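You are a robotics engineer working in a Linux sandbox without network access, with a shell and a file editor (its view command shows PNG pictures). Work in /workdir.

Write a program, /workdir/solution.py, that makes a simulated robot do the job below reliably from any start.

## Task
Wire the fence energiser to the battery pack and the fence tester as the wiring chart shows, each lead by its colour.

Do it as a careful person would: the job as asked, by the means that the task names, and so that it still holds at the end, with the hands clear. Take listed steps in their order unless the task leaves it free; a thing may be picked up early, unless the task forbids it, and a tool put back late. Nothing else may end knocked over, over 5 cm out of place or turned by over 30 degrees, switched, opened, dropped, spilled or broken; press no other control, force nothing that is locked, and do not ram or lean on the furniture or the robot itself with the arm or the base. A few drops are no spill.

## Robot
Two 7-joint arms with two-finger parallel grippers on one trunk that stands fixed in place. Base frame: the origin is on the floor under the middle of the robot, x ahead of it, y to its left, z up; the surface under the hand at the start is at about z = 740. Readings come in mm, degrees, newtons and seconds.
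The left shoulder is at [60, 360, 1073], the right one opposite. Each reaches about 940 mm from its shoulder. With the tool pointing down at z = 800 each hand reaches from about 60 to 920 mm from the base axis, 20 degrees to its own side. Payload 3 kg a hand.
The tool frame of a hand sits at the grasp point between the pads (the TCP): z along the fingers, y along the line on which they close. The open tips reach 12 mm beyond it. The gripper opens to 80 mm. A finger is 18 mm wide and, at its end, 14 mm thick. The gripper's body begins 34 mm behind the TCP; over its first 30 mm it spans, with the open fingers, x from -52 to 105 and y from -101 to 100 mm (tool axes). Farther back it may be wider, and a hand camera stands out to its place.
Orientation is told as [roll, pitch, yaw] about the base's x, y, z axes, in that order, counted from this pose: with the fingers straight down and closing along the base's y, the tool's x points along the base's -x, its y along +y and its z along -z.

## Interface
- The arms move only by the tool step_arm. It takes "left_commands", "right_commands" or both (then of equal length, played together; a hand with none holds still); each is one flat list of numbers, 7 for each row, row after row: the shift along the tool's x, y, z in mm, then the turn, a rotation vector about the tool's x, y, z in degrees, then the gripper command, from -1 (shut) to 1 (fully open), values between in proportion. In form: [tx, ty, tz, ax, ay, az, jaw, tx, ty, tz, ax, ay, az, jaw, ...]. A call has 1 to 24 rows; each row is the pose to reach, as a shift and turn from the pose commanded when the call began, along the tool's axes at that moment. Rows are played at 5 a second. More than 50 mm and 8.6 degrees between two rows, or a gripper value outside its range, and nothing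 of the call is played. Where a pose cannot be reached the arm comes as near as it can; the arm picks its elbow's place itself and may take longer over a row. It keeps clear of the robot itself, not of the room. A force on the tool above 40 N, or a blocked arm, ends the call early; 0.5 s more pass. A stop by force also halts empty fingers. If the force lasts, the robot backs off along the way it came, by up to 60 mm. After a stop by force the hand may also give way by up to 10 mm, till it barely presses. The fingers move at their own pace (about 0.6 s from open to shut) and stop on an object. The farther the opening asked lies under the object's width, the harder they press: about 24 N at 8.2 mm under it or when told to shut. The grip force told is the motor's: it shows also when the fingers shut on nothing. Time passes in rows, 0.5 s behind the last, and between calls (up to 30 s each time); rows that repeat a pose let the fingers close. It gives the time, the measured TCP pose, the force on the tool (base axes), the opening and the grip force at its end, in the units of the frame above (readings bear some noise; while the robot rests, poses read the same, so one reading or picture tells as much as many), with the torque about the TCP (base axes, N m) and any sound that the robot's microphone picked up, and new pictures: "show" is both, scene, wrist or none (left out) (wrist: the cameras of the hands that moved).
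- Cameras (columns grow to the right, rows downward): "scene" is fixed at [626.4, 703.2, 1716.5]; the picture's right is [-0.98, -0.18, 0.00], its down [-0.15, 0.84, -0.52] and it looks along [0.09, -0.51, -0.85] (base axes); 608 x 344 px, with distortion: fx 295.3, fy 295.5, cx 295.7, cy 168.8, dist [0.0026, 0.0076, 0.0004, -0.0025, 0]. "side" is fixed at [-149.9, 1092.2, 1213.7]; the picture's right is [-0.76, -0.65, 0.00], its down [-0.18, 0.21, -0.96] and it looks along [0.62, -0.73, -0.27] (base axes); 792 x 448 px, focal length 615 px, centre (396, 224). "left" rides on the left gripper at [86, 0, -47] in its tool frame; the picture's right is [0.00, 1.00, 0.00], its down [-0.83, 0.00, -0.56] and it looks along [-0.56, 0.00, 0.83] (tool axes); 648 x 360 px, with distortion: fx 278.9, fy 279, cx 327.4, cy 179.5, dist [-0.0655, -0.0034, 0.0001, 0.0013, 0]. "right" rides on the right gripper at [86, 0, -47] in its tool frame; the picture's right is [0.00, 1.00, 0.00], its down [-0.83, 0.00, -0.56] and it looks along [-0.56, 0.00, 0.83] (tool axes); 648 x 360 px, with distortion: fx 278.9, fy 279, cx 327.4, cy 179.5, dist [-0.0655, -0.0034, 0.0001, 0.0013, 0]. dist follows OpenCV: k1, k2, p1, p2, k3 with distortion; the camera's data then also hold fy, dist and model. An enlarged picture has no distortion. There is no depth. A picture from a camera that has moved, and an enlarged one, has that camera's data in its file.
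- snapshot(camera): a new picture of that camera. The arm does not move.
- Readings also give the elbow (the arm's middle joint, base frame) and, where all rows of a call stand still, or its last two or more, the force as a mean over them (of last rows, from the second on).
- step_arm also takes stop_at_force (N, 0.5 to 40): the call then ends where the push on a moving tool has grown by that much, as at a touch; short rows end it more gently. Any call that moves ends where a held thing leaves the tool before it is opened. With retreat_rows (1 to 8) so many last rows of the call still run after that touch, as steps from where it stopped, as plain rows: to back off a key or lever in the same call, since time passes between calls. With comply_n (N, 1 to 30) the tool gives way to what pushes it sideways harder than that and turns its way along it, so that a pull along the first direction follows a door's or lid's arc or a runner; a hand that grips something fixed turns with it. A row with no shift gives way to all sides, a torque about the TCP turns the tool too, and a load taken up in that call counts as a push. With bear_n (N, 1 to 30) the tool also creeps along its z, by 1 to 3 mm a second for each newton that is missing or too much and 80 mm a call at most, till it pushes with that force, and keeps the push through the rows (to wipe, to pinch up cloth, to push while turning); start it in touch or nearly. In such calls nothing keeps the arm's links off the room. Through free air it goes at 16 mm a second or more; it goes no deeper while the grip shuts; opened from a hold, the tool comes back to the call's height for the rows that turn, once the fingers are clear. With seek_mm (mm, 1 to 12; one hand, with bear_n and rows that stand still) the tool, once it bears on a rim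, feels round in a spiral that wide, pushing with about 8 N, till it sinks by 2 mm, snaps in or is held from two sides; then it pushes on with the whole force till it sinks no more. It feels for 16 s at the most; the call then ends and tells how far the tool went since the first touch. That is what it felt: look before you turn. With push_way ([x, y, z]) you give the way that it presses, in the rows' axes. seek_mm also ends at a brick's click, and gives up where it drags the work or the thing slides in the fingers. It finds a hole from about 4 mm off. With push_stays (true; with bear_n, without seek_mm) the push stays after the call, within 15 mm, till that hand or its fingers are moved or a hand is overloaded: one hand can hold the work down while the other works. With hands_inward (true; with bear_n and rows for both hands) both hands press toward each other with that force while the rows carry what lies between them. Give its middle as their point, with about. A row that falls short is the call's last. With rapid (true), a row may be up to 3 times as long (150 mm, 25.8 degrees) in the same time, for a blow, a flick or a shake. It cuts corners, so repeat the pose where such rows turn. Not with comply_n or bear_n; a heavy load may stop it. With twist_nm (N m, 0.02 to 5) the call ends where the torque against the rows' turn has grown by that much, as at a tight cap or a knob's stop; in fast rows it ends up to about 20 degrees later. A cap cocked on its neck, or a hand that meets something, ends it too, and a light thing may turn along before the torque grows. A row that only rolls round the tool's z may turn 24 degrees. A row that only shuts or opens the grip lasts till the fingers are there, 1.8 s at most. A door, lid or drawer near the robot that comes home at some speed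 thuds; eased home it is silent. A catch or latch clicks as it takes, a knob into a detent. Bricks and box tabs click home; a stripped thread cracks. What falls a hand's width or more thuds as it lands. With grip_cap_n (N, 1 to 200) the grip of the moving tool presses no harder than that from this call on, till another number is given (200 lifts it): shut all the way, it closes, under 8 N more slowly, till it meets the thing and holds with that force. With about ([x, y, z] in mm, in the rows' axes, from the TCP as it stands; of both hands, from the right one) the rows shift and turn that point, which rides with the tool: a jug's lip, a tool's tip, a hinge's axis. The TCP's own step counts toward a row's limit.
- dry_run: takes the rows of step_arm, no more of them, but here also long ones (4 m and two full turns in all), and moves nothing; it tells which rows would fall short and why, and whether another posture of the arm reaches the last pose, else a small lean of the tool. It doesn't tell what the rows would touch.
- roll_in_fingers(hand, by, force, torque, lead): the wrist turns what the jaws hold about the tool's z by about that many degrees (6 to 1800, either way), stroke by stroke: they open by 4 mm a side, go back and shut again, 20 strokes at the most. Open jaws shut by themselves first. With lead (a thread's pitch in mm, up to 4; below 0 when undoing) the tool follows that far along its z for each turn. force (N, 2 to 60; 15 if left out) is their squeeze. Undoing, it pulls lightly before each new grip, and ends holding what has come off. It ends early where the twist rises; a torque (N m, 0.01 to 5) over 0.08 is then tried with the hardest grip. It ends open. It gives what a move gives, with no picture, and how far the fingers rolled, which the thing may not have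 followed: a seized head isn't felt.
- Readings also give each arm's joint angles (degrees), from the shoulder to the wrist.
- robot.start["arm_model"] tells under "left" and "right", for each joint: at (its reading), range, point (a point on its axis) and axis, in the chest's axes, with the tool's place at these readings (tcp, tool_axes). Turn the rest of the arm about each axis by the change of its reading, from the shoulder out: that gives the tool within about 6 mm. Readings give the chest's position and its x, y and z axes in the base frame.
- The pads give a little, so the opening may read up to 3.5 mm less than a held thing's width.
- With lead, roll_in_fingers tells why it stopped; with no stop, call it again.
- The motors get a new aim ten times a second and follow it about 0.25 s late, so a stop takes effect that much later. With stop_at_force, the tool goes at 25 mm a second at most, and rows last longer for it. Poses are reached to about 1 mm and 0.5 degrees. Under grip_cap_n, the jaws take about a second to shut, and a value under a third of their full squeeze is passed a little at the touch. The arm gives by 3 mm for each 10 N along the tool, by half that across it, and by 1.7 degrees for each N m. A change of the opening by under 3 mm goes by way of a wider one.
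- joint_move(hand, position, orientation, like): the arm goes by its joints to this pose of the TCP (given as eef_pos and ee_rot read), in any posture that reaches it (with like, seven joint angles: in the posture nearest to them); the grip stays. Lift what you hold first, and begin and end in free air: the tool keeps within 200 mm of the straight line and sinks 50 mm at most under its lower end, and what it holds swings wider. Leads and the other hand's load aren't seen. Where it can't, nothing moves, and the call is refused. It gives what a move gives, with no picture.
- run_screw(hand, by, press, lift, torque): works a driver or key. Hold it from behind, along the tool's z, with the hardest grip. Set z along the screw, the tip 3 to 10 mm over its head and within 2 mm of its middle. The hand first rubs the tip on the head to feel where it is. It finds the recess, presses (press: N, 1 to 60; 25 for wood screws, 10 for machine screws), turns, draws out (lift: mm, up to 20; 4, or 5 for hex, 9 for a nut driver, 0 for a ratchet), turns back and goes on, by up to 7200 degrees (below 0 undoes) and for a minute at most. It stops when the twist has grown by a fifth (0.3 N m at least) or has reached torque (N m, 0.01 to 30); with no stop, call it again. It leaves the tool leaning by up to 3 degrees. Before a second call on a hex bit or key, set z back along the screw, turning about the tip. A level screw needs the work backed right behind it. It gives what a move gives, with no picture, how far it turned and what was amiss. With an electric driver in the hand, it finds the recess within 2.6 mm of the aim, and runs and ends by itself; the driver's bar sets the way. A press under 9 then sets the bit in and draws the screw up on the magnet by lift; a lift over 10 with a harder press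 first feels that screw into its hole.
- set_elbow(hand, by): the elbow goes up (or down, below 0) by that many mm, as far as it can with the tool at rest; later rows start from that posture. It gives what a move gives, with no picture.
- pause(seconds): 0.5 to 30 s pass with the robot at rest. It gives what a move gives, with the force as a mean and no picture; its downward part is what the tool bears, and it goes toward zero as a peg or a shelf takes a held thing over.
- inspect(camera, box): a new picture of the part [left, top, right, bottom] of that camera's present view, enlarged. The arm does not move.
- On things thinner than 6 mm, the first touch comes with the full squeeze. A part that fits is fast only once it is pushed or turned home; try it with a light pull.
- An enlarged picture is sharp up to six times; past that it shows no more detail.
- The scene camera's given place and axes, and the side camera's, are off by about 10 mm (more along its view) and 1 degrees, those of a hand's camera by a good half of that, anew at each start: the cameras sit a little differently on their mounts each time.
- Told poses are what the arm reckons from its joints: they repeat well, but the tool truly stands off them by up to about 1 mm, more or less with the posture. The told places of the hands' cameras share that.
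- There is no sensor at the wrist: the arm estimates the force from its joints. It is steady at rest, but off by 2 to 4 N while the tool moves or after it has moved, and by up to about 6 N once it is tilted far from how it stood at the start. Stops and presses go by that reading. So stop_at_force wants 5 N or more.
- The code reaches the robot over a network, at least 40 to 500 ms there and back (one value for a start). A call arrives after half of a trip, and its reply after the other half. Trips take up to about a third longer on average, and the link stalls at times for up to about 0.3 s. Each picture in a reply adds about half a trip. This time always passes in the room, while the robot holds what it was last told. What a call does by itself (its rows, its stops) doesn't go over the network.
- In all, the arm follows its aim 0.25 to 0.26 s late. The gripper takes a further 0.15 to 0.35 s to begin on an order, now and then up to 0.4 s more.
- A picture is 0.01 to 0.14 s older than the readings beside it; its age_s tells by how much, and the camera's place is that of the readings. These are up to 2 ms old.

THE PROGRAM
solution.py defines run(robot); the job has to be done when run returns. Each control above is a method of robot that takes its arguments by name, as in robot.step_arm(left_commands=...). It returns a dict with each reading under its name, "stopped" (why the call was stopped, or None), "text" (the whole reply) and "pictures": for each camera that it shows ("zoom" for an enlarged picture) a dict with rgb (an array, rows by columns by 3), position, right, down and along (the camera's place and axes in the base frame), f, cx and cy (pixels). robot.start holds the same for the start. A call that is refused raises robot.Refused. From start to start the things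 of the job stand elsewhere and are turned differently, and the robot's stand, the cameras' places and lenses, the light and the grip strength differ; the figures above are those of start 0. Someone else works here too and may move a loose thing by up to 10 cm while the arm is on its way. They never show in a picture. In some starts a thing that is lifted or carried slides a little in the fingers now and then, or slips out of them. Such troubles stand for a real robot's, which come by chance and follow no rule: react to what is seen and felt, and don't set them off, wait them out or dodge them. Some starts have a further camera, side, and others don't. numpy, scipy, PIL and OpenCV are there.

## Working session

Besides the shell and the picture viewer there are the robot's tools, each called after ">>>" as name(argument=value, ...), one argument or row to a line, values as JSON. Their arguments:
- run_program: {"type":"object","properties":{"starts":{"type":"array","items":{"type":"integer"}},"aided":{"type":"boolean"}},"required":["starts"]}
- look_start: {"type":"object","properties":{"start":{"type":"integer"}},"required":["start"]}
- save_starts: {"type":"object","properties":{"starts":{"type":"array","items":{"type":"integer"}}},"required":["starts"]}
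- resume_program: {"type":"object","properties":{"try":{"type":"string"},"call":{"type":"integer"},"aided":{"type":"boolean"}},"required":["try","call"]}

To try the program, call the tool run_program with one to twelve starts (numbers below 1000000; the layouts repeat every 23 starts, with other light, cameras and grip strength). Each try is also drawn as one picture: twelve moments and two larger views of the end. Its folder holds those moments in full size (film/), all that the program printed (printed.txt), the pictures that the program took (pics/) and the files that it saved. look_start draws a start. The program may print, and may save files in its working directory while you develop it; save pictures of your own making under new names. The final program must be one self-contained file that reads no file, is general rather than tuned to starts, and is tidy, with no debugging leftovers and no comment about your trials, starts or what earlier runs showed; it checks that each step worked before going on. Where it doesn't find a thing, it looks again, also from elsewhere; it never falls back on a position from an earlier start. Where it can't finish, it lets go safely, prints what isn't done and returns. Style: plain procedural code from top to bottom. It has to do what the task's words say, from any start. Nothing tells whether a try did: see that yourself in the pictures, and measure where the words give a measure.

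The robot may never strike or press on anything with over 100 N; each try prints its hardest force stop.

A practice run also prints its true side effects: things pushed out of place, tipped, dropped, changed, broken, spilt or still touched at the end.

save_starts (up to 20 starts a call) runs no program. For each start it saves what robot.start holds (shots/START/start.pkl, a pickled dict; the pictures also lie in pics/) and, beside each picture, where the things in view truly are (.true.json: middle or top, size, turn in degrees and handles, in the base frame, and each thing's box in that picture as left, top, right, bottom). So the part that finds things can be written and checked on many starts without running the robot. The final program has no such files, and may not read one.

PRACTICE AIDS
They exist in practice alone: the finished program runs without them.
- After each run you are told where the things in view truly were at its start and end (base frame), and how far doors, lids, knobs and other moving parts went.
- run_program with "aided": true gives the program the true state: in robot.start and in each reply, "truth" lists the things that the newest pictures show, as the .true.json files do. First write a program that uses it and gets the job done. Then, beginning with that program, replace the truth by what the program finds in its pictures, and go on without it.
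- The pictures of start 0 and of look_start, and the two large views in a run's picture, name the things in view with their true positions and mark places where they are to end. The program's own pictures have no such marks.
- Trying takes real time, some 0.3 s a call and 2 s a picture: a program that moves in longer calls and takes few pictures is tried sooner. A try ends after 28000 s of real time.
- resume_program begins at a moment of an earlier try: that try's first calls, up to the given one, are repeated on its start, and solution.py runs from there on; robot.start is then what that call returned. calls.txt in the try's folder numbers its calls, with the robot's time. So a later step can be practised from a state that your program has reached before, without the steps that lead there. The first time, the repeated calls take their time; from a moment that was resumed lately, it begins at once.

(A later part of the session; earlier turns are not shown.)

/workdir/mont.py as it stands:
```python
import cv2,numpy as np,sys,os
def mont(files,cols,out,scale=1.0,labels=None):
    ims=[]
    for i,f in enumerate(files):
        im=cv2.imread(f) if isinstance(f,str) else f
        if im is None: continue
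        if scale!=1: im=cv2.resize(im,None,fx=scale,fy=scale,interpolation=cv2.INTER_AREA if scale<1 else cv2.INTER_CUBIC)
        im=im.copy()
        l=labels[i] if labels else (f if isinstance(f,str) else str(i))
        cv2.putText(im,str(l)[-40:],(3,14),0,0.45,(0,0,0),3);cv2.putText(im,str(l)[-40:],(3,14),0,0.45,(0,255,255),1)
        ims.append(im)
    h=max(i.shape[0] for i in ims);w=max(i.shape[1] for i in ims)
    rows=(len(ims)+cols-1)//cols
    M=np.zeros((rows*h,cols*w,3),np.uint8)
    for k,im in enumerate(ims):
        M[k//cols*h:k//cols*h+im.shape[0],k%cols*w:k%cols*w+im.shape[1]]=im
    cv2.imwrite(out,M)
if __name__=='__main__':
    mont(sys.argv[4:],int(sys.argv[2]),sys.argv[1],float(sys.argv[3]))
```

>>> run_program(
  starts=[0,1,3,4,5,22],
  aided=true,
)

```text
start 0: the program ran to its end; ended at 610 s after 287 calls; force stops 0; side effects: none; picture: runs/010_start0/film.png
truly, at the start (base frame, mm): red lead middle [761.0, 380.0, 743.0]; red plug middle [866.0, 436.0, 746.0], turned -70.0 degrees; red plug middle [889.0, 372.0, 746.0], turned -70.0 degrees; black lead middle [601.0, 591.0, 743.0]; black plug middle [716.0, 546.0, 746.0], turned -127.0 degrees; black plug middle [675.0, 491.0, 746.0], turned -127.0 degrees; green lead middle [752.0, -232.0, 744.0]; green plug middle [865.0, -185.0, 746.0], turned -81.0 degrees; green plug middle [876.0, -252.0, 746.0], turned -81.0 degrees; orange lead middle [657.0, -276.0, 743.0]; orange plug middle [762.0, -210.0, 746.0], turned -74.0 degrees; orange plug middle [781.0, -275.0, 746.0], turned -74.0 degrees; fence tester middle [795.0, -80.0, 795.0], turned -90.0 degrees; battery pack middle [795.0, 280.0, 811.0], turned -90.0 degrees; fence energiser middle [795.0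, 100.0, 800.0], turned -90.0 degrees
truly, at the end (base frame, mm): red lead middle [581.0, 229.0, 693.0]; red plug middle [562.0, 248.0, 510.0], turned -17.0 degrees; red plug middle [731.0, 179.0, 780.0], turned -92.0 degrees; black lead middle [616.0, 191.0, 759.0]; black plug middle [732.0, 253.0, 780.0], turned -89.0 degrees; black plug middle [731.0, 129.0, 780.0], turned -91.0 degrees; green lead middle [591.0, -97.0, 743.0]; green plug middle [687.0, -128.0, 747.0], turned -131.0 degrees; green plug middle [683.0, -205.0, 747.0], turned -131.0 degrees; orange lead middle [641.0, -264.0, 743.0]; orange plug middle [720.0, -170.0, 747.0], turned -76.0 degrees; orange plug middle [781.0, -275.0, 746.0], turned -74.0 degrees; label middle [788.0, 695.0, 815.0], turned -90.0 degrees; battery pack middle [795.0, 280.0, 811.0], turned -90.0 degrees; fence tester middle [795.0, -80.0, 795.0], turned -90.0 degrees; follower middle [755.0, -500.0, 760.0], turned -90.0 degrees
Not done: the red lead is not in the battery's PLUS socket.
Not done: the orange lead is not in the energiser's FENCE socket.
Not done: the orange lead is not in the tester's FENCE socket.
Not done: the green lead is not in the energiser's EARTH socket.
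Not done: the green lead is not in the tester's EARTH socket.

start 1: the program ran to its end; ended at 640 s after 282 calls; force stops 0; side effects: none; picture: runs/010_start1/film.png
truly, at the start (base frame, mm): red lead middle [644.0, 449.0, 743.0]; red plug middle [762.0, 488.0, 746.0], turned -87.0 degrees; red plug middle [765.0, 420.0, 746.0], turned -87.0 degrees; black lead middle [737.0, 633.0, 743.0]; black plug middle [856.0, 596.0, 746.0], turned -123.0 degrees; black plug middle [818.0, 539.0, 746.0], turned -123.0 degrees; green lead middle [575.0, -31.0, 742.0]; green plug middle [697.0, -18.0, 746.0], turned -100.0 degrees; green plug middle [686.0, -84.0, 746.0], turned -100.0 degrees; orange lead middle [580.0, -196.0, 742.0]; orange plug middle [701.0, -171.0, 746.0], turned -94.0 degrees; orange plug middle [696.0, -238.0, 746.0], turned -94.0 degrees; fence tester middle [795.0, -30.0, 795.0], turned -90.0 degrees; battery pack middle [795.0, 330.0, 811.0], turned -90.0 degrees; follower middle [755.0, -450.0, 760.0], turned -90.0 degrees
truly, at the end (base frame, mm): red lead middle [597.0, 280.0, 755.0]; red plug middle [684.0, 354.0, 780.0], turned -96.0 degrees; red plug middle [733.0, 224.0, 780.0], turned -90.0 degrees; black lead middle [594.0, 226.0, 756.0]; black plug middle [676.0, 302.0, 780.0], turned -96.0 degrees; black plug middle [733.0, 175.0, 780.0], turned -90.0 degrees; green lead middle [622.0, 34.0, 759.0]; green plug middle [733.0, 123.0, 780.0], turned -90.0 degrees; green plug middle [733.0, -56.0, 780.0], turned -90.0 degrees; orange lead middle [617.0, 45.0, 761.0]; orange plug middle [733.0, 74.0, 780.0], turned -90.0 degrees; orange plug middle [733.0, -4.0, 780.0], turned -90.0 degrees; battery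 pack middle [745.0, 321.0, 811.0], turned -96.0 degrees; label middle [788.0, 745.0, 815.0], turned -90.0 degrees; fence tester middle [796.0, -30.0, 795.0], turned -90.0 degrees; follower middle [755.0, -450.0, 760.0], turned -90.0 degrees
Not done: the black lead is not in the battery's MINUS socket.

start 3: the program ran to its end; ended at 707 s after 347 calls; force stops 2, the hardest at 40 N; side effects: none; picture: runs/010_start3/film.png
truly, at the start (base frame, mm): red lead middle [635.0, 371.0, 743.0]; red plug middle [739.0, 439.0, 746.0], turned -73.0 degrees; red plug middle [759.0, 374.0, 746.0], turned -73.0 degrees; black lead middle [587.0, 561.0, 742.0]; black plug middle [710.0, 547.0, 746.0], turned -112.0 degrees; black plug middle [684.0, 485.0, 746.0], turned -112.0 degrees; green lead middle [576.0, -27.0, 742.0]; green plug middle [691.0, -72.0, 746.0], turned -127.0 degrees; green plug middle [650.0, -126.0, 746.0], turned -127.0 degrees; orange lead middle [632.0, -354.0, 743.0]; orange plug middle [728.0, -277.0, 746.0], turned -67.0 degrees; orange plug middle [754.0, -340.0, 746.0], turned -67.0 degrees; fence tester middle [795.0, -80.0, 795.0], turned -90.0 degrees; battery pack middle [795.0, 280.0, 811.0], turned -90.0 degrees; fence energiser middle [795.0, 100.0, 800.0], turned -90.0 degrees
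truly, at the end (base frame, mm): red lead middle [603.0, 225.0, 751.0]; red plug middle [660.0, 333.0, 747.0], turned -27.0 degrees; red plug middle [733.0, 175.0, 780.0], turned -89.0 degrees; black lead middle [581.0, 155.0, 750.0]; black plug middle [623.0, 278.0, 747.0], turned -30.0 degrees; black plug middle [732.0, 126.0, 780.0], turned -91.0 degrees; green lead middle [576.0, -27.0, 742.0]; green plug middle [691.0, -72.0, 746.0], turned -127.0 degrees; green plug middle [650.0, -126.0, 746.0], turned -127.0 degrees; orange lead middle [632.0, -354.0, 743.0]; orange plug middle [728.0, -277.0, 746.0], turned -67.0 degrees; orange plug middle [754.0, -340.0, 746.0], turned -67.0 degrees; label middle [788.0, 695.0, 815.0], turned -90.0 degrees; battery pack middle [795.0, 280.0, 811.0], turned -90.0 degrees; fence tester middle [795.0, -80.0, 795.0], turned -90.0 degrees; follower middle [755.0, -500.0, 760.0], turned -90.0 degrees
Not done: the red lead is not in the battery's PLUS socket.
Not done: the orange lead is not in the energiser's FENCE socket.
Not done: the orange lead is not in the tester's FENCE socket.
Not done: the green lead is not in the energiser's EARTH socket.
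Not done: the green lead is not in the tester's EARTH socket.

start 4: the program ran to its end; ended at 915 s after 422 calls; force stops 0; side effects: none; picture: runs/010_start4/film.png
truly, at the start (base frame, mm): red lead middle [810.0, 470.0, 743.0]; red plug middle [925.0, 428.0, 746.0], turned -126.0 degrees; red plug middle [887.0, 371.0, 746.0], turned -127.0 degrees; black lead middle [745.0, 483.0, 745.0]; black plug middle [868.0, 491.0, 747.0], turned -100.0 degrees; black plug middle [854.0, 426.0, 747.0], turned -102.0 degrees; green lead middle [800.0, -208.0, 745.0]; green plug middle [917.0, -188.0, 746.0], turned -101.0 degrees; green plug middle [918.0, -257.0, 746.0], turned -98.0 degrees; orange lead middle [728.0, -193.0, 743.0]; orange plug middle [852.0, -208.0, 746.0], turned -109.0 degrees; orange plug middle [824.0, -268.0, 746.0], turned -110.0 degrees; battery pack middle [777.0, 285.0, 811.0], turned -84.0 degrees; fence tester middle [795.0, -80.0, 795.0], turned -90.0 degrees; fence energiser middle [795.0, 100.0, 800.0], turned -90.0 degrees
truly, at the end (base frame, mm): red lead middle [575.0, 235.0, 686.0]; red plug middle [559.0, 252.0, 497.0], turned -6.0 degrees; red plug middle [722.0, 192.0, 780.0], turned -95.0 degrees; black lead middle [603.0, 191.0, 757.0]; black plug middle [717.0, 253.0, 780.0], turned -84.0 degrees; black plug middle [720.0, 143.0, 780.0], turned -94.0 degrees; green lead middle [555.0, -120.0, 741.0]; green plug middle [666.0, -69.0, 746.0], turned -96.0 degrees; green plug middle [653.0, -230.0, 747.0], turned -150.0 degrees; orange lead middle [636.0, -257.0, 743.0]; orange plug middle [762.0, -228.0, 747.0], turned -96.0 degrees; orange plug middle [746.0, -310.0, 747.0], turned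 -90.0 degrees; battery pack middle [777.0, 285.0, 811.0], turned -84.0 degrees; label middle [788.0, 695.0, 815.0], turned -90.0 degrees; fence tester middle [795.0, -80.0, 795.0], turned -90.0 degrees; follower middle [755.0, -500.0, 760.0], turned -90.0 degrees
Not done: the red lead is not in the battery's PLUS socket.
Not done: the orange lead is not in the energiser's FENCE socket.
Not done: the orange lead is not in the tester's FENCE socket.
Not done: the green lead is not in the energiser's EARTH socket.
Not done: the green lead is not in the tester's EARTH socket.

start 5: the program ran to its end; ended at 562 s after 272 calls; force stops 0; side effects: none; picture: runs/010_start5/film.png
truly, at the start (base frame, mm): red lead middle [793.0, 427.0, 743.0]; red plug middle [908.0, 473.0, 746.0], turned -84.0 degrees; red plug middle [915.0, 406.0, 746.0], turned -84.0 degrees; black lead middle [639.0, 552.0, 743.0]; black plug middle [762.0, 564.0, 746.0], turned -101.0 degrees; black plug middle [749.0, 497.0, 746.0], turned -101.0 degrees; green lead middle [600.0, -282.0, 744.0]; green plug middle [685.0, -189.0, 746.0], turned -55.0 degrees; green plug middle [714.0, -244.0, 747.0], turned -60.0 degrees; orange lead middle [687.0, -323.0, 743.0]; orange plug middle [798.0, -268.0, 746.0], turned -80.0 degrees; orange plug middle [810.0, -335.0, 746.0], turned -79.0 degrees; battery pack middle [793.0, 282.0, 811.0], turned -91.0 degrees; fence tester middle [795.0, -80.0, 795.0], turned -90.0 degrees; fence energiser middle [795.0, 100.0, 800.0], turned -90.0 degrees
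truly, at the end (base frame, mm): red lead middle [614.0, 238.0, 759.0]; red plug middle [731.0, 309.0, 780.0], turned -91.0 degrees; red plug middle [725.0, 170.0, 780.0], turned -89.0 degrees; black lead middle [614.0, 189.0, 759.0]; black plug middle [730.0, 257.0, 780.0], turned -91.0 degrees; black plug middle [726.0, 121.0, 780.0], turned -89.0 degrees; green lead middle [568.0, -205.0, 742.0]; green plug middle [684.0, -190.0, 757.0], turned -96.0 degrees; green plug middle [685.0, -197.0, 746.0], turned -75.0 degrees; orange lead middle [687.0, -323.0, 743.0]; orange plug middle [798.0, -268.0, 746.0], turned -80.0 degrees; orange plug middle [810.0, -335.0, 746.0], turned -79.0 degrees; label middle [788.0, 695.0, 815.0], turned -90.0 degrees; battery pack middle [793.0, 282.0, 811.0], turned -91.0 degrees; fence tester middle [795.0, -80.0, 795.0], turned -90.0 degrees; follower middle [755.0, -500.0, 760.0], turned -90.0 degrees
Not done: the orange lead is not in the energiser's FENCE socket.
Not done: the orange lead is not in the tester's FENCE socket.
Not done: the green lead is not in the energiser's EARTH socket.
Not done: the green lead is not in the tester's EARTH socket.

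start 22: the program ran to its end; ended at 889 s after 408 calls; force stops 0; side effects: none; picture: runs/010_start22/film.png
truly, at the start (base frame, mm): red lead middle [815.0, 389.0, 743.0]; red plug middle [920.0, 388.0, 746.0], turned -89.0 degrees; red plug middle [921.0, 320.0, 746.0], turned -89.0 degrees; black lead middle [738.0, 519.0, 743.0]; black plug middle [859.0, 546.0, 746.0], turned -94.0 degrees; black plug middle [855.0, 478.0, 746.0], turned -94.0 degrees; green lead middle [706.0, -237.0, 743.0]; green plug middle [817.0, -183.0, 746.0], turned -80.0 degrees; green plug middle [829.0, -249.0, 746.0], turned -80.0 degrees; orange lead middle [683.0, -356.0, 743.0]; orange plug middle [788.0, -291.0, 746.0], turned -74.0 degrees; orange plug middle [807.0, -356.0, 746.0], turned -74.0 degrees; battery pack middle [781.0, 282.0, 811.0], turned -89.0 degrees; fence tester middle [772.0, -88.0, 795.0], turned -93.0 degrees; fence energiser middle [795.0, 100.0, 800.0], turned -90.0 degrees
truly, at the end (base frame, mm): red lead middle [570.0, 238.0, 693.0]; red plug middle [542.0, 253.0, 514.0], turned -6.0 degrees; red plug middle [719.0, 194.0, 780.0], turned -95.0 degrees; black lead middle [605.0, 215.0, 758.0]; black plug middle [718.0, 256.0, 780.0], turned -90.0 degrees; black plug middle [717.0, 145.0, 780.0], turned -94.0 degrees; green lead middle [543.0, -155.0, 738.0]; green plug middle [664.0, -161.0, 747.0], turned -103.0 degrees; green plug middle [654.0, -190.0, 747.0], turned -97.0 degrees; orange lead middle [523.0, -298.0, 726.0]; orange plug middle [633.0, -291.0, 747.0], turned -102.0 degrees; orange plug middle [630.0, -268.0, 747.0], turned -70.0 degrees; fence tester middle [772.0, -88.0, 795.0], turned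 -93.0 degrees; battery pack middle [781.0, 283.0, 811.0], turned -90.0 degrees; label middle [788.0, 695.0, 815.0], turned -90.0 degrees; follower middle [755.0, -500.0, 760.0], turned -90.0 degrees
Not done: the red lead is not in the battery's PLUS socket.
Not done: the orange lead is not in the energiser's FENCE socket.
Not done: the orange lead is not in the tester's FENCE socket.
Not done: the green lead is not in the energiser's EARTH socket.
Not done: the green lead is not in the tester's EARTH socket.
```

```bash
cd /workdir; grep -v '#\|unit' runs/010_start0/log.txt | cut -c1-200 | head -40; grep -A8 -m2 'PICK green' runs/010_start0/log.txt | cut -c1-220;  python mont.py v/a.png 4 0.55 runs/010_start0/map_0[1-9].jpg runs/010_start3/map_0[2-8].jpg
```

```text
   0.0 SWING left
  21.2 calib left True [-3.4 -0.8 -5.6 -0.   0.5 -0.1]
  21.2 SWING right
  37.1 calib right True [-5.1  6.9 -5.6 -0.1  0.1 -0.1]
  37.1 bearings True [747.   98.5 740. ] 557.4
  51.5 MAP 1 left black [674.2 492.2] -37 0.85 | black [715.3 546.8] -36 0.84 | red [886.5 370.8] 19 0.87 | red [863.8 435.1] 20 0.87
  51.5 PICK black [668.7 496.4 755.2 -37.   35. ]
  64.3   picked [668.1 496.2 755.2 -37.   35.    0. ]
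  82.9 PLUGGED ('energiser', 'MINUS')
  96.1 MAP 2 left black [639.3 337.8] 45 0.86 | red [886.5 370.8] 19 0.87 | red [863.9 435.2] 20 0.88
  96.1 PICK black [634.4 332.8 755.2  45.   35. ]
 109.4   picked [634.1 332.7 755.2  46.   35.    0. ]
 124.7 PLUGGED ('battery', 'MINUS')
 139.4 SWING left
 145.7 MAP 3 left red [887. 371.] 20 0.87 | red [864.3 435.1] 20 0.88
 145.7 TUG red [683.5 366.2 754.1 108.5 -15. ] -> [487.4 366.2 768.1 108.5 -15. ]
 182.4 MAP 4 left red [690.5 348.3] 10 0.87 | red [668.7 414.9] 11 0.88
 182.4 PICK red [683.6 347.1 755.2  10.   35. ]
 195.0   picked [682.3 346.7 755.2  10.   35.    0. ]
 209.2 PLUGGED ('energiser', 'PLUS')
 221.8 MAP 5 left red [668.5 406.5] 53 0.88
 221.8 TUG red [584.5 326.6 752.2  36.1   0. ] -> [527.4 416.6 766.2  36.1   0. ]
 255.7 MAP 6 left 
 267.4 MAP 7 left 
 279.7 SWING left
 285.6 MAP 8 left 
 296.7 MAP 9 left 
 315.1   buried orange 4.0
 315.1 MAP 10 right green [ 864.2 -186.4] 10 0.88 | green [ 875.  -253.5] 10 0.87 | orange [ 759.7 -212.6] 16 0.83 | orange [ 778.6 -278. ] 16 0.81
 315.1 TUG green [ 679.  -251.   752.2  -65.6    0. ] -> [527.4 -71.  766.2 -65.6   0. ]
 351.7   buried orange 6.0
 351.7 MAP 11 right green [ 686.3 -127.3] -42 0.87 | green [ 683.4 -205.2] -42 0.83 | orange [ 719.3 -170.9] 16 0.84 | orange [ 778.8 -277.7] 16 0.87
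 351.7 TUG green [599.5 -49.2 752.2 -32.2   0. ] -> [ 547.4 -109.2  766.2  -32.2    0. ]
 371.9   buried orange 6.0
 371.9 MAP 12 right green [ 686.5 -127.5] -42 0.86 | green [ 683.3 -205.1] -42 0.84 | orange [ 719.2 -171.3] 14 0.84 | orange [ 779.1 -277.6] 16 0.86
 371.9 TUG green [599.7 -49.4 752.2 -32.5   0. ] -> [ 547.4 -109.4  766.2  -32.5    0. ]
 391.9   buried orange 5.0
 391.9 MAP 13 right green [ 686.5 -127.6] -42 0.87 | green [ 683.4 -205.3] -42 0.83 | orange [ 718.9 -170.9] 16 0.83 | orange [ 779.  -277.8] 16 0.86
 391.9 TUG green [599.7 -49.3 752.2 -32.    0. ] -> [ 547.4 -109.3  766.2  -32.     0. ]
 412.4   buried orange 6.0
```

View /workdir/v/a.png

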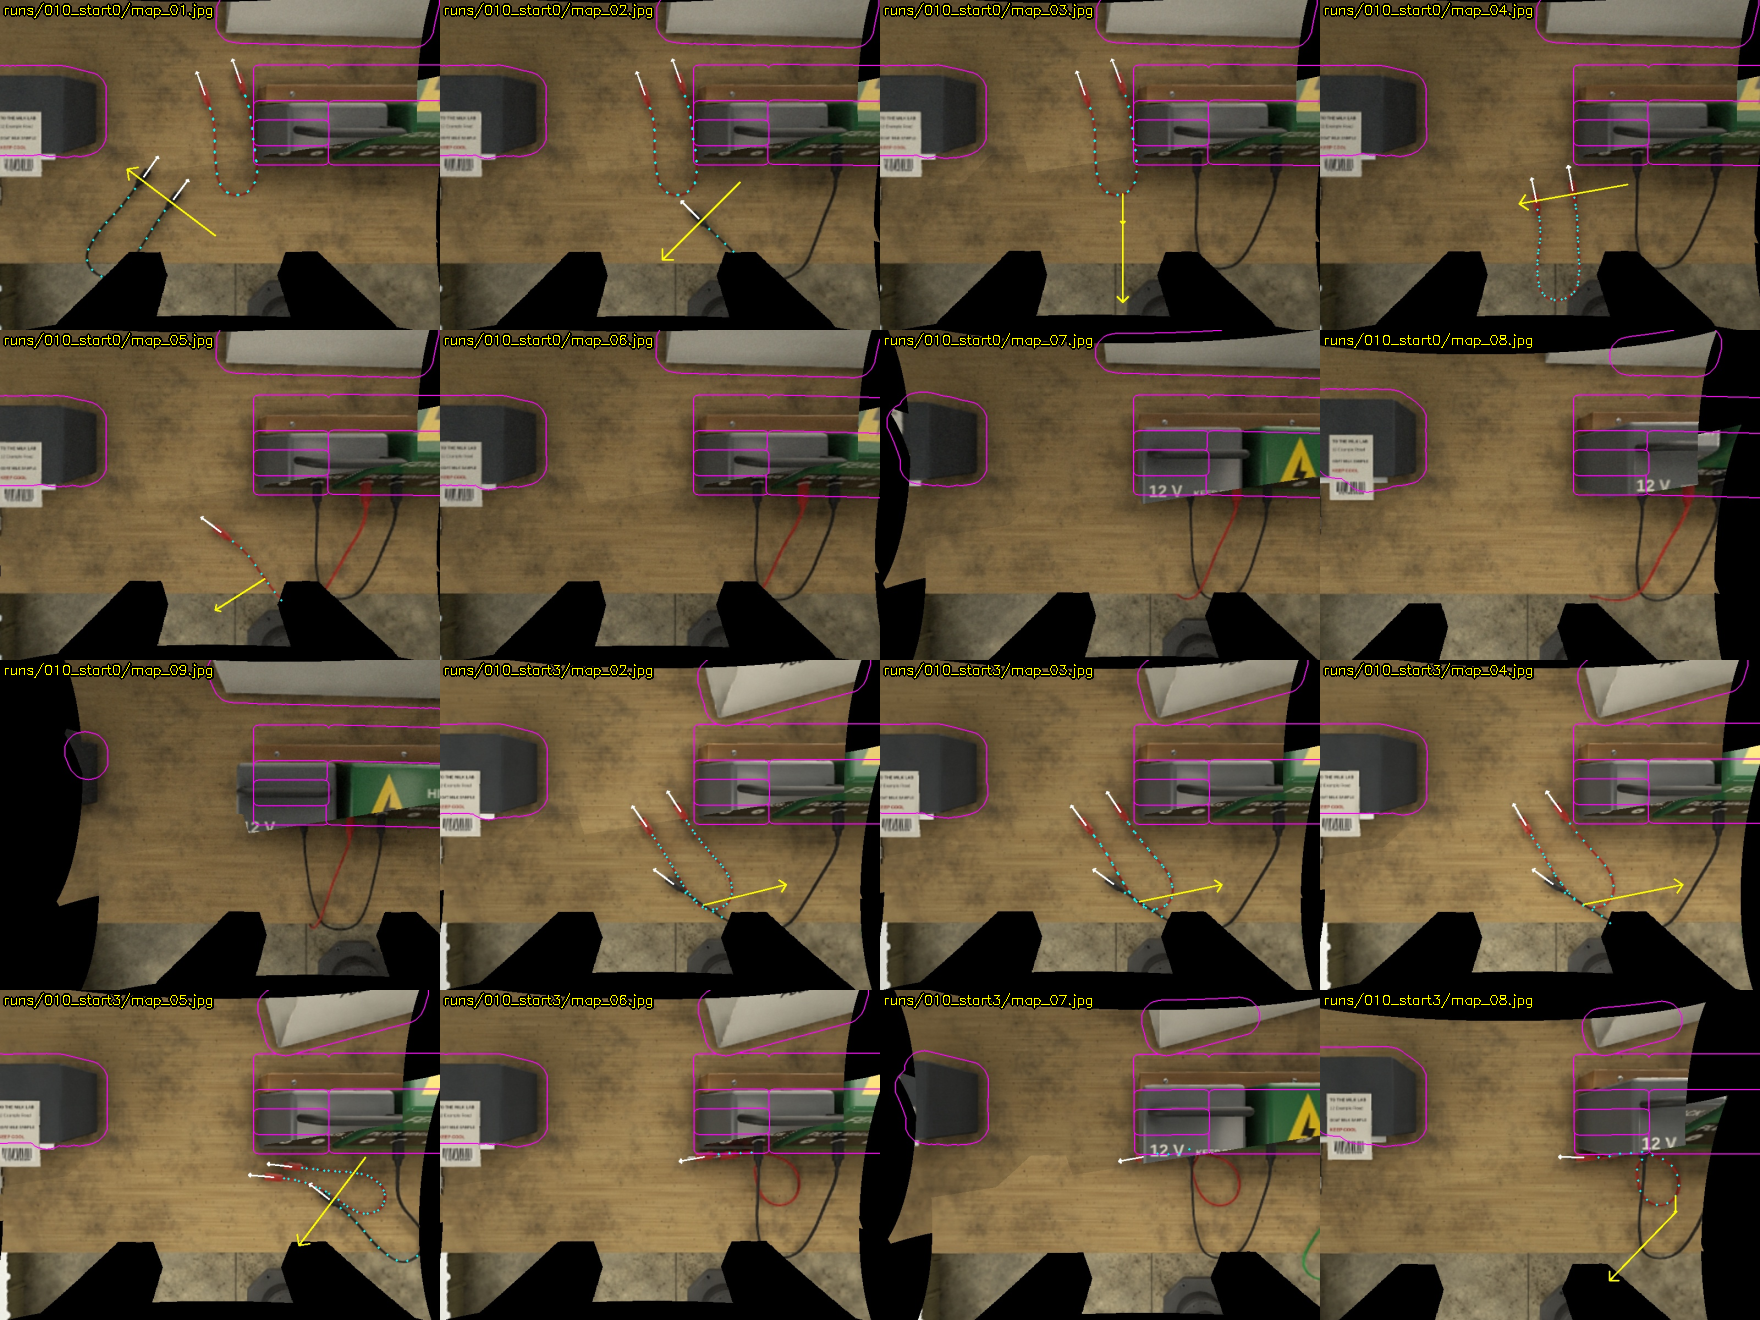

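```bash
cd /workdir && grep -A7 -m1 '351.7 TUG' runs/010_start0/log.txt | cut -c1-200; echo; grep -h 'STOP' runs/010_start*/log.txt | sed 's/.*STOP//' | sed 's/[-0-9.]\+/N/g' | sort | uniq -c | cut -c1-220; grep -h 'HEARD' runs/010_start*/log.txt | sed 's/.*HEARD//' | tr '\n' ' '; echo; grep -c SWING runs/010_start*/log.txt | tr '\n' ' '; grep -B4 '139.4 SWING' runs/010_start0/log.txt | cut -c1-200; grep -B12 -A3 -m1 PLUGFAIL runs/010_start1/log.txt | cut -c1-260; grep -h 'PICKFAIL\|picked\|PLUG' runs/010_start*/log.txt | awk '{print $2}' | sort | uniq -c;  grep -h 'unit' runs/010_start*/log.txt | awk '{print $2, int($NF*10)}' | sort | uniq -c | tr '\n' ' '
```

```text
 351.7 TUG green [599.5 -49.2 752.2 -32.2   0. ] -> [ 547.4 -109.2  766.2  -32.2    0. ]
      #164 r [598.9, -50.2, 890.1] [0.2, 0.2, 147.9] F [2.1, 0.3, 0.5] w 34.0 q [4, 28, 27, 110, -18, 44, -105]   
      #165 r [599.3, -49.6, 796.7] [0.1, 0.2, 147.9] F [0.1, 1.2, 0.8] w 34.0 q [7, 39, 22, 109, -24, 36, -101]   
      #167 r [611.1, -22.0, 849.9] [0.2, 55.1, -179.4] F [1.9, -0.2, 1.9] w 79.6 q [26, 30, 8, 116, -120, 34, -37]   
 364.6   unit energiser [745.1 101.9] -1.4 0.77
 364.6   unit tester [747.  -81.5] 0.4 0.93
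      #169 r [607.4, -212.7, 950.1] [0.0, 36.3, -179.9] F [1.5, -0.3, 2.8] w 79.6 q [11, 8, -3, 134, -80, 4, -93]   
      #171 r [791.7, -241.5, 950.4] [0.0, 34.3, -179.7] F [1.9, 0.9, 1.4] w 79.6 q [-5, 32, 13, 103, -42, 13, -137]   

     19  stopped in row N (left hand): it sank and bears again, or is held from two sides; the commanded pose is now the measured one HEARD snap [N, N, N]
      2  stopped in row N (left hand): the force on the tool changed by as much as was asked; the commanded pose now lies on the row's line, as far along as the tool got  
      2  stopped in row N (left hand): the force on the tool passed its limit at N N (the readings are from after the stop); the commanded pose is now the measured one  
      1  stopped in row N (left hand): the held thing left the tool; the commanded pose is now the measured one  
      1  stopped in row N (right hand): it sank and bears again, or is held from two sides; the commanded pose is now the measured one  [N, N, N]
      4  stopped in row N (right hand): it sank and bears again, or is held from two sides; the commanded pose is now the measured one HEARD snap [N, N, N]
      2  stopped in row N (right hand): the force on the tool changed by as much as was asked; the commanded pose now lies on the row's line, as far along as the tool got  
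 snap [6.8, 0.1, 0.0]  snap [6.3, -0.1, 0.3]  snap [6.3, -0.1, 0.5]  thud   snap [7.3, 0.4, 0.4]  snap [7.0, 0.4, -0.3]  snap [9.3, 0.0, 0.4]  snap [7.7, -0.8, 1.2]  snap [9.3, 0.0, 1.1]  snap [7.8, 0.3, 0.9]  snap [7.2, 0.5, 0.2]  snap [6.9, 1.7, -0.4]  snap [8.2, -3.4, 0.5]  snap [6.2, -0.1, 0.4]  snap [6.8, 0.1, 0.3]  snap [13.6, 0.1, 1.4]  pop   snap [9.5, 0.0, 0.5]  snap [10.0, 0.4, 0.4]  snap [5.9, 0.4, 0.6]  snap [5.9, 0.0, 0.0]  snap [9.3, -0.3, 0.7]  snap [6.3, 0.1, 0.4]  snap [14.2, 1.0, 0.2]  snap [12.4, 0.0, 1.3] 
runs/010_start0/log.txt:4 runs/010_start1/log.txt:5 runs/010_start22/log.txt:4 runs/010_start3/log.txt:5 runs/010_start4/log.txt:4 runs/010_start5/log.txt:3  130.3   unit battery [745.4 278.7] 0.0 0.73
      #58 l [607.6, 408.6, 949.8] [0.1, 36.0, 179.9] F [-0.1, 1.1, -0.1] w 80.0 q [-2, 12, -15, 126, -113, -14, -77]   
      #60 l [763.4, 434.0, 948.8] [0.1, 34.6, 179.8] F [1.7, -1.0, -1.1] w 80.0 q [-5, 43, -6, 70, -162, -33, -20]   
      #61 l [762.2, 433.4, 957.8] [0.0, 35.1, -179.7] F [1.3, 0.0, 0.3] w 80.0 q [-4, 42, -7, 71, -162, -32, -19]   
 139.4 SWING left
      #122 l [633.9, 427.9, 800.2] [0.0, 34.8, -124.1] F [-1.2, 4.3, 0.6] w 33.7 q [-49, 41, 47, 123, -100, 50, -53]   
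      #124 l [634.5, 426.3, 755.5] [0.1, 34.8, -124.0] F [-1.7, 4.5, 0.0] w 23.8 q [-46, 48, 43, 120, -105, 51, -49]   
      #125 l [634.2, 426.9, 755.2] [0.2, 34.7, -124.0] F [-1.6, 4.1, 0.1] w 11.9 q [-46, 48, 43, 120, -106, 51, -49]   
 281.4   picked [634.5 426.6 755.2  56.   35.    0. ]
      #126 l [657.8, 343.2, 815.3] [-0.1, 35.0, -179.8] F [-1.6, 4.0, -0.3] w 11.9 q [-51, 45, 47, 120, -120, 21, -87]   
      #127 l [647.7, 301.1, 816.0] [0.0, 35.0, -179.7] F [-1.6, 4.0, -2.5] w 11.9 q [-49, 45, 49, 122, -120, 25, -84]   
 288.1   unit battery [745.4 327.9] 0.0 0.71
      #129 l [687.9, 302.0, 815.6] [0.0, 35.1, -179.8] F [-2.4, 2.0, -1.4] w 11.9 q [-45, 48, 47, 115, -115, 24, -90]   
      #130 l [701.8, 301.4, 787.9] [0.0, 35.0, -179.8] F [-0.7, 4.4, -1.8] w 11.9 q [-43, 54, 46, 111, -117, 25, -90]   
      #131 l [721.1, 302.6, 791.8] [2.0, 34.4, -178.1] F [-8.6, 12.2, -10.5] w 11.6 q [-40, 54, 43, 107, -111, 22, -93]   [5.8, 0.2, 3.2]
      #132 l [705.7, 300.6, 793.3] [2.3, 35.0, -178.4] F [6.8, 6.1, -10.0] w 11.9 q [-41, 52, 43, 110, -115, 21, -89]   
      #133 l [651.3, 298.0, 820.1] [0.3, 36.0, 179.4] F [-2.3, 3.7, -2.7] w 0.0 q [-46, 43, 47, 121, -122, 22, -81] STOP stopped in row 4 (left hand): the held thing left the tool; the commanded pose is now the measured one  
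 314.9 PLUGFAIL ('battery', 'MINUS')
      #134 l [651.4, 298.1, 820.0] [0.3, 35.9, 179.4] F [-2.4, 3.9, -2.7] w 24.1 q [-46, 43, 47, 121, -121, 22, -81]   
      #135 l [636.5, 298.5, 865.2] [0.3, 35.9, 179.4] F [-0.9, 3.6, -2.8] w 24.1 q [-49, 34, 49, 126, -115, 18, -83]   
      #136 l [611.3, 269.3, 850.4] [0.0, 55.1, -179.9] F [-2.5, 4.1, -3.2] w 79.9 q [-55, 40, 60, 136, -153, 41, -50]   
     17 PLUGFAIL
     23 PLUGGED
     40 picked
      1 unit 3      45 unit 4      12 unit 5      33 unit 6     153 unit 7     116 unit 8     107 unit 9 
```

```bash
cd /workdir && grep -A7 -m1 'TUG green' runs/010_start3/log.txt | cut -c1-200; grep -B2 -A1 'above 40\|40 N' runs/010_start3/log.txt | cut -c1-250;  grep -v '#\|unit' runs/010_start22/log.txt | grep -A30 -m1 'right [og]' | cut -c1-190; cat > maps.py <<'EOF'
import sys,cv2,glob
from mont import mont
ims=[];L=[]
for a in sys.argv[2:]:
    s,r=a.split(':'); lo,hi=(r.split('-')*2)[:2]
    for k in range(int(lo),int(hi)+1):
        im=cv2.imread(f'runs/{sys.argv[1]}_start{s}/map_{k:02d}.jpg')
        if im is not None: ims.append(im[60:,100:700]);L.append(f'{s}:{k}')
mont(ims,min(5,len(ims)),'v/a.png',0.55 if len(ims)>3 else 0.9,L)
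EOF
python maps.py 010 22:2-4 22:10-18 5:7-10 4:11-14 2>/dev/null
```

```text
 432.7 TUG green [565.5  26.5 752.2 -25.8   0. ] -> [506.6 -63.5 766.2 -25.8   0. ]
      #214 r [566.3, 26.6, 889.7] [-0.1, -0.1, 154.1] F [0.7, -0.6, -1.7] w 33.7 q [6, 33, 33, 106, -24, 47, -101]   
      #215 r [566.3, 26.5, 796.6] [-0.1, -0.1, 154.1] F [-0.4, 1.7, -1.0] w 33.7 q [10, 42, 28, 105, -30, 39, -97]   
      #217 r [611.1, -21.1, 849.7] [0.1, 55.1, 179.9] F [-0.9, 2.2, -2.4] w 79.9 q [22, 31, 12, 117, -120, 36, -39]   
 445.6   unit energiser [745.6 100.2] 0.0 0.75
 445.6   unit tester [745.8 -79.6] 0.8 0.93
      #219 r [606.0, -211.2, 949.6] [0.0, 36.3, -179.9] F [-0.9, 1.5, -1.0] w 79.9 q [6, 8, 1, 134, -81, 5, -91]   
      #221 r [790.4, -241.3, 950.2] [0.1, 34.4, -179.8] F [-1.5, 1.2, -1.2] w 79.9 q [-7, 32, 15, 103, -46, 14, -134]   
      #45 l [589.1, 329.2, 796.8] [0.1, 0.1, -123.9] F [0.4, -0.4, -1.3] w 34.0 q [-39, 34, 38, 127, -42, 31, -91]   
      #47 l [588.4, 329.5, 752.7] [0.1, 0.1, -123.9] F [1.1, -1.3, 3.6] w 24.1 q [-34, 39, 32, 125, -47, 28, -87]   
      #48 l [588.0, 330.0, 753.2] [0.0, 0.0, -123.8] F [4.1, -0.4, -1.5] w 9.2 q [-34, 39, 33, 125, -47, 28, -87] STOP stopped in row 1 (left hand): the force on the tool passed its limit at 40 N (the readings are from after the stop); the commanded 
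      #49 l [588.3, 329.6, 752.6] [0.0, 0.0, -123.9] F [2.5, 0.3, -1.6] w 24.3 q [-34, 39, 33, 125, -47, 28, -87]   
--
      #62 l [595.6, 337.4, 797.1] [0.1, 0.1, -121.7] F [1.5, -0.8, 1.2] w 33.5 q [-71, 79, 76, 122, -88, 73, -71]   
      #64 l [594.9, 338.3, 752.9] [0.1, 0.1, -121.7] F [0.8, 0.9, 2.3] w 23.6 q [-70, 83, 72, 120, -93, 71, -71]   
      #65 l [594.6, 338.7, 754.2] [0.0, 0.0, -121.7] F [0.3, 0.7, -0.8] w 7.2 q [-70, 83, 72, 120, -92, 71, -71] STOP stopped in row 1 (left hand): the force on the tool passed its limit at 40 N (the readings are from after the stop); the commanded p
      #66 l [594.6, 338.5, 752.9] [0.0, 0.0, -121.7] F [0.8, -0.2, 0.2] w 23.6 q [-70, 83, 72, 120, -93, 71, -71]   
 362.8 MAP 11 right orange [ 785.5 -291.4] 16 0.86 | orange [ 805.1 -356.4] 16 0.86 | green [ 814.9 -182.2] 11 0.89 | green [ 827.4 -249.2] 11 0.89
 362.8 PICK orange [ 778.8 -293.4  755.2   16.    35. ]
 374.8   picked [ 779.3 -293.   755.2   17.    35.     0. ]
 382.2 PLUGFAIL ('energiser', 'FENCE')
 418.0 MAP 12 right orange [ 681.2 -250.6] 27 0.84 | orange [ 663.6 -289.7] -18 0.86 | green [ 817. -180.] -10 0.88 | green [ 824.3 -247.2] -12 0.88
 418.0 TUG orange [ 568.8 -327.5  752.2 -137.5    0. ] -> [ 507.6 -327.5  766.2 -137.5    0. ]
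 467.5 MAP 13 right orange [ 627.6 -268.6] 20 0.77 | orange [ 631.6 -290.2] -11 0.75 | green [ 816.8 -179.9] -10 0.88 | green [ 824.  -247.2] -12 0.88
 467.5 TUG green [ 629.6 -193.1  754.1  -80.9  -15. ] -> [ 487.6 -193.1  768.1  -80.9  -15. ]
 515.9 MAP 14 right orange [ 627.5 -268.3] 20 0.77 | orange [ 632.1 -290. ] -11 0.75 | green [ 678.2 -162.1] -3 0.87 | green [ 683.8 -230.8] -4 0.89
 515.9 PICK green [ 671.2 -161.8  755.2   -3.    42. ]
 528.0   picked [ 670.4 -162.   755.2   -4.    42.     0. ]
 532.4 PLUGFAIL ('energiser', 'EARTH')
 567.6 MAP 15 right orange [ 627.7 -267.7] 20 0.78 | orange [ 631.4 -289.5] -11 0.77 | green [ 662.5 -158.7] -13 0.88 | green [ 652.7 -188.7] -6 0.87
 567.6 TUG green [ 569.1 -133.   752.2  -22.6    0. ] -> [ 547.6 -133.   766.2  -22.6    0. ]
 601.7 MAP 16 right orange [ 628.  -267.8] 20 0.78 | orange [ 631.6 -289.6] -11 0.77 | green [ 662.4 -158.8] -13 0.87 | green [ 652.7 -188.9] -6 0.87
 601.7 TUG green [ 569.  -133.1  752.2  -22.3    0. ] -> [ 547.6 -133.1  766.2  -22.3    0. ]
 636.1 MAP 17 right orange [ 627.7 -268.3] 20 0.76 | orange [ 631.7 -290. ] -11 0.76 | green [ 662.4 -159.2] -13 0.88 | green [ 653.  -189.2] -6 0.87
 636.1 TUG green [ 569.1 -133.6  752.2  -21.5    0. ] -> [ 547.6 -133.6  766.2  -21.5    0. ]
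 672.9 MAP 18 right orange [ 628.9 -267.8] 20 0.77 | orange [ 631.9 -290. ] -11 0.76 | green [ 662.4 -159. ] -13 0.88 | green [ 652.8 -189.1] -6 0.87
 672.9 TUG green [ 569.1 -133.3  752.2  -21.1    0. ] -> [ 547.6 -133.3  766.2  -21.1    0. ]
 710.0 MAP 19 right orange [ 628.7 -267.9] 20 0.77 | orange [ 631.7 -289.8] -11 0.77 | green [ 662.6 -159.1] -13 0.88 | green [ 652.7 -189.5] -8 0.88
 710.0 TUG green [ 569.2 -133.6  752.2  -21.3    0. ] -> [ 547.6 -133.6  766.2  -21.3    0. ]
 747.2 MAP 20 right orange [ 628.4 -267.9] 20 0.78 | orange [ 631.6 -289.9] -11 0.76 | green [ 662.7 -159. ] -13 0.88 | green [ 653. -189.] -6 0.88
 747.2 TUG green [ 569.3 -133.1  752.2  -21.2    0. ] -> [ 547.6 -133.1  766.2  -21.2    0. ]
 783.1 MAP 21 right orange [ 627.6 -267.9] 20 0.77 | orange [ 631.7 -289.5] -10 0.77 | green [ 662.5 -158.9] -13 0.88 | green [ 652.5 -188.9] -6 0.88
 783.1 TUG green [ 569.1 -133.4  752.2  -21.3    0. ] -> [ 547.6 -133.4  766.2  -21.3    0. ]
 819.1 MAP 22 right orange [ 627.7 -268.3] 20 0.77 | orange [ 631.6 -290. ] -11 0.77 | green [ 662.4 -159.2] -13 0.88 | green [ 652.8 -189.3] -6 0.87
 819.1 TUG green [ 569.  -133.6  752.2  -21.1    0. ] -> [ 547.6 -133.6  766.2  -21.1    0. ]
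 853.5 MAP 23 right orange [ 627.1 -268.3] 20 0.78 | orange [ 631.6 -289.7] -11 0.76 | green [ 662.6 -159. ] -13 0.88 | green [ 652.7 -188.9] -6 0.88
 853.5 TUG green [ 569.2 -133.2  752.2  -21.1    0. ] -> [ 547.6 -133.2  766.2  -21.1    0. ]
 877.7 MAP 24 right orange [ 628.5 -268.1] 20 0.77 | orange [ 631.5 -289.9] -11 0.76 | green [ 662.5 -159.1] -13 0.88 | green [ 653.  -189.3] -6 0.87
```

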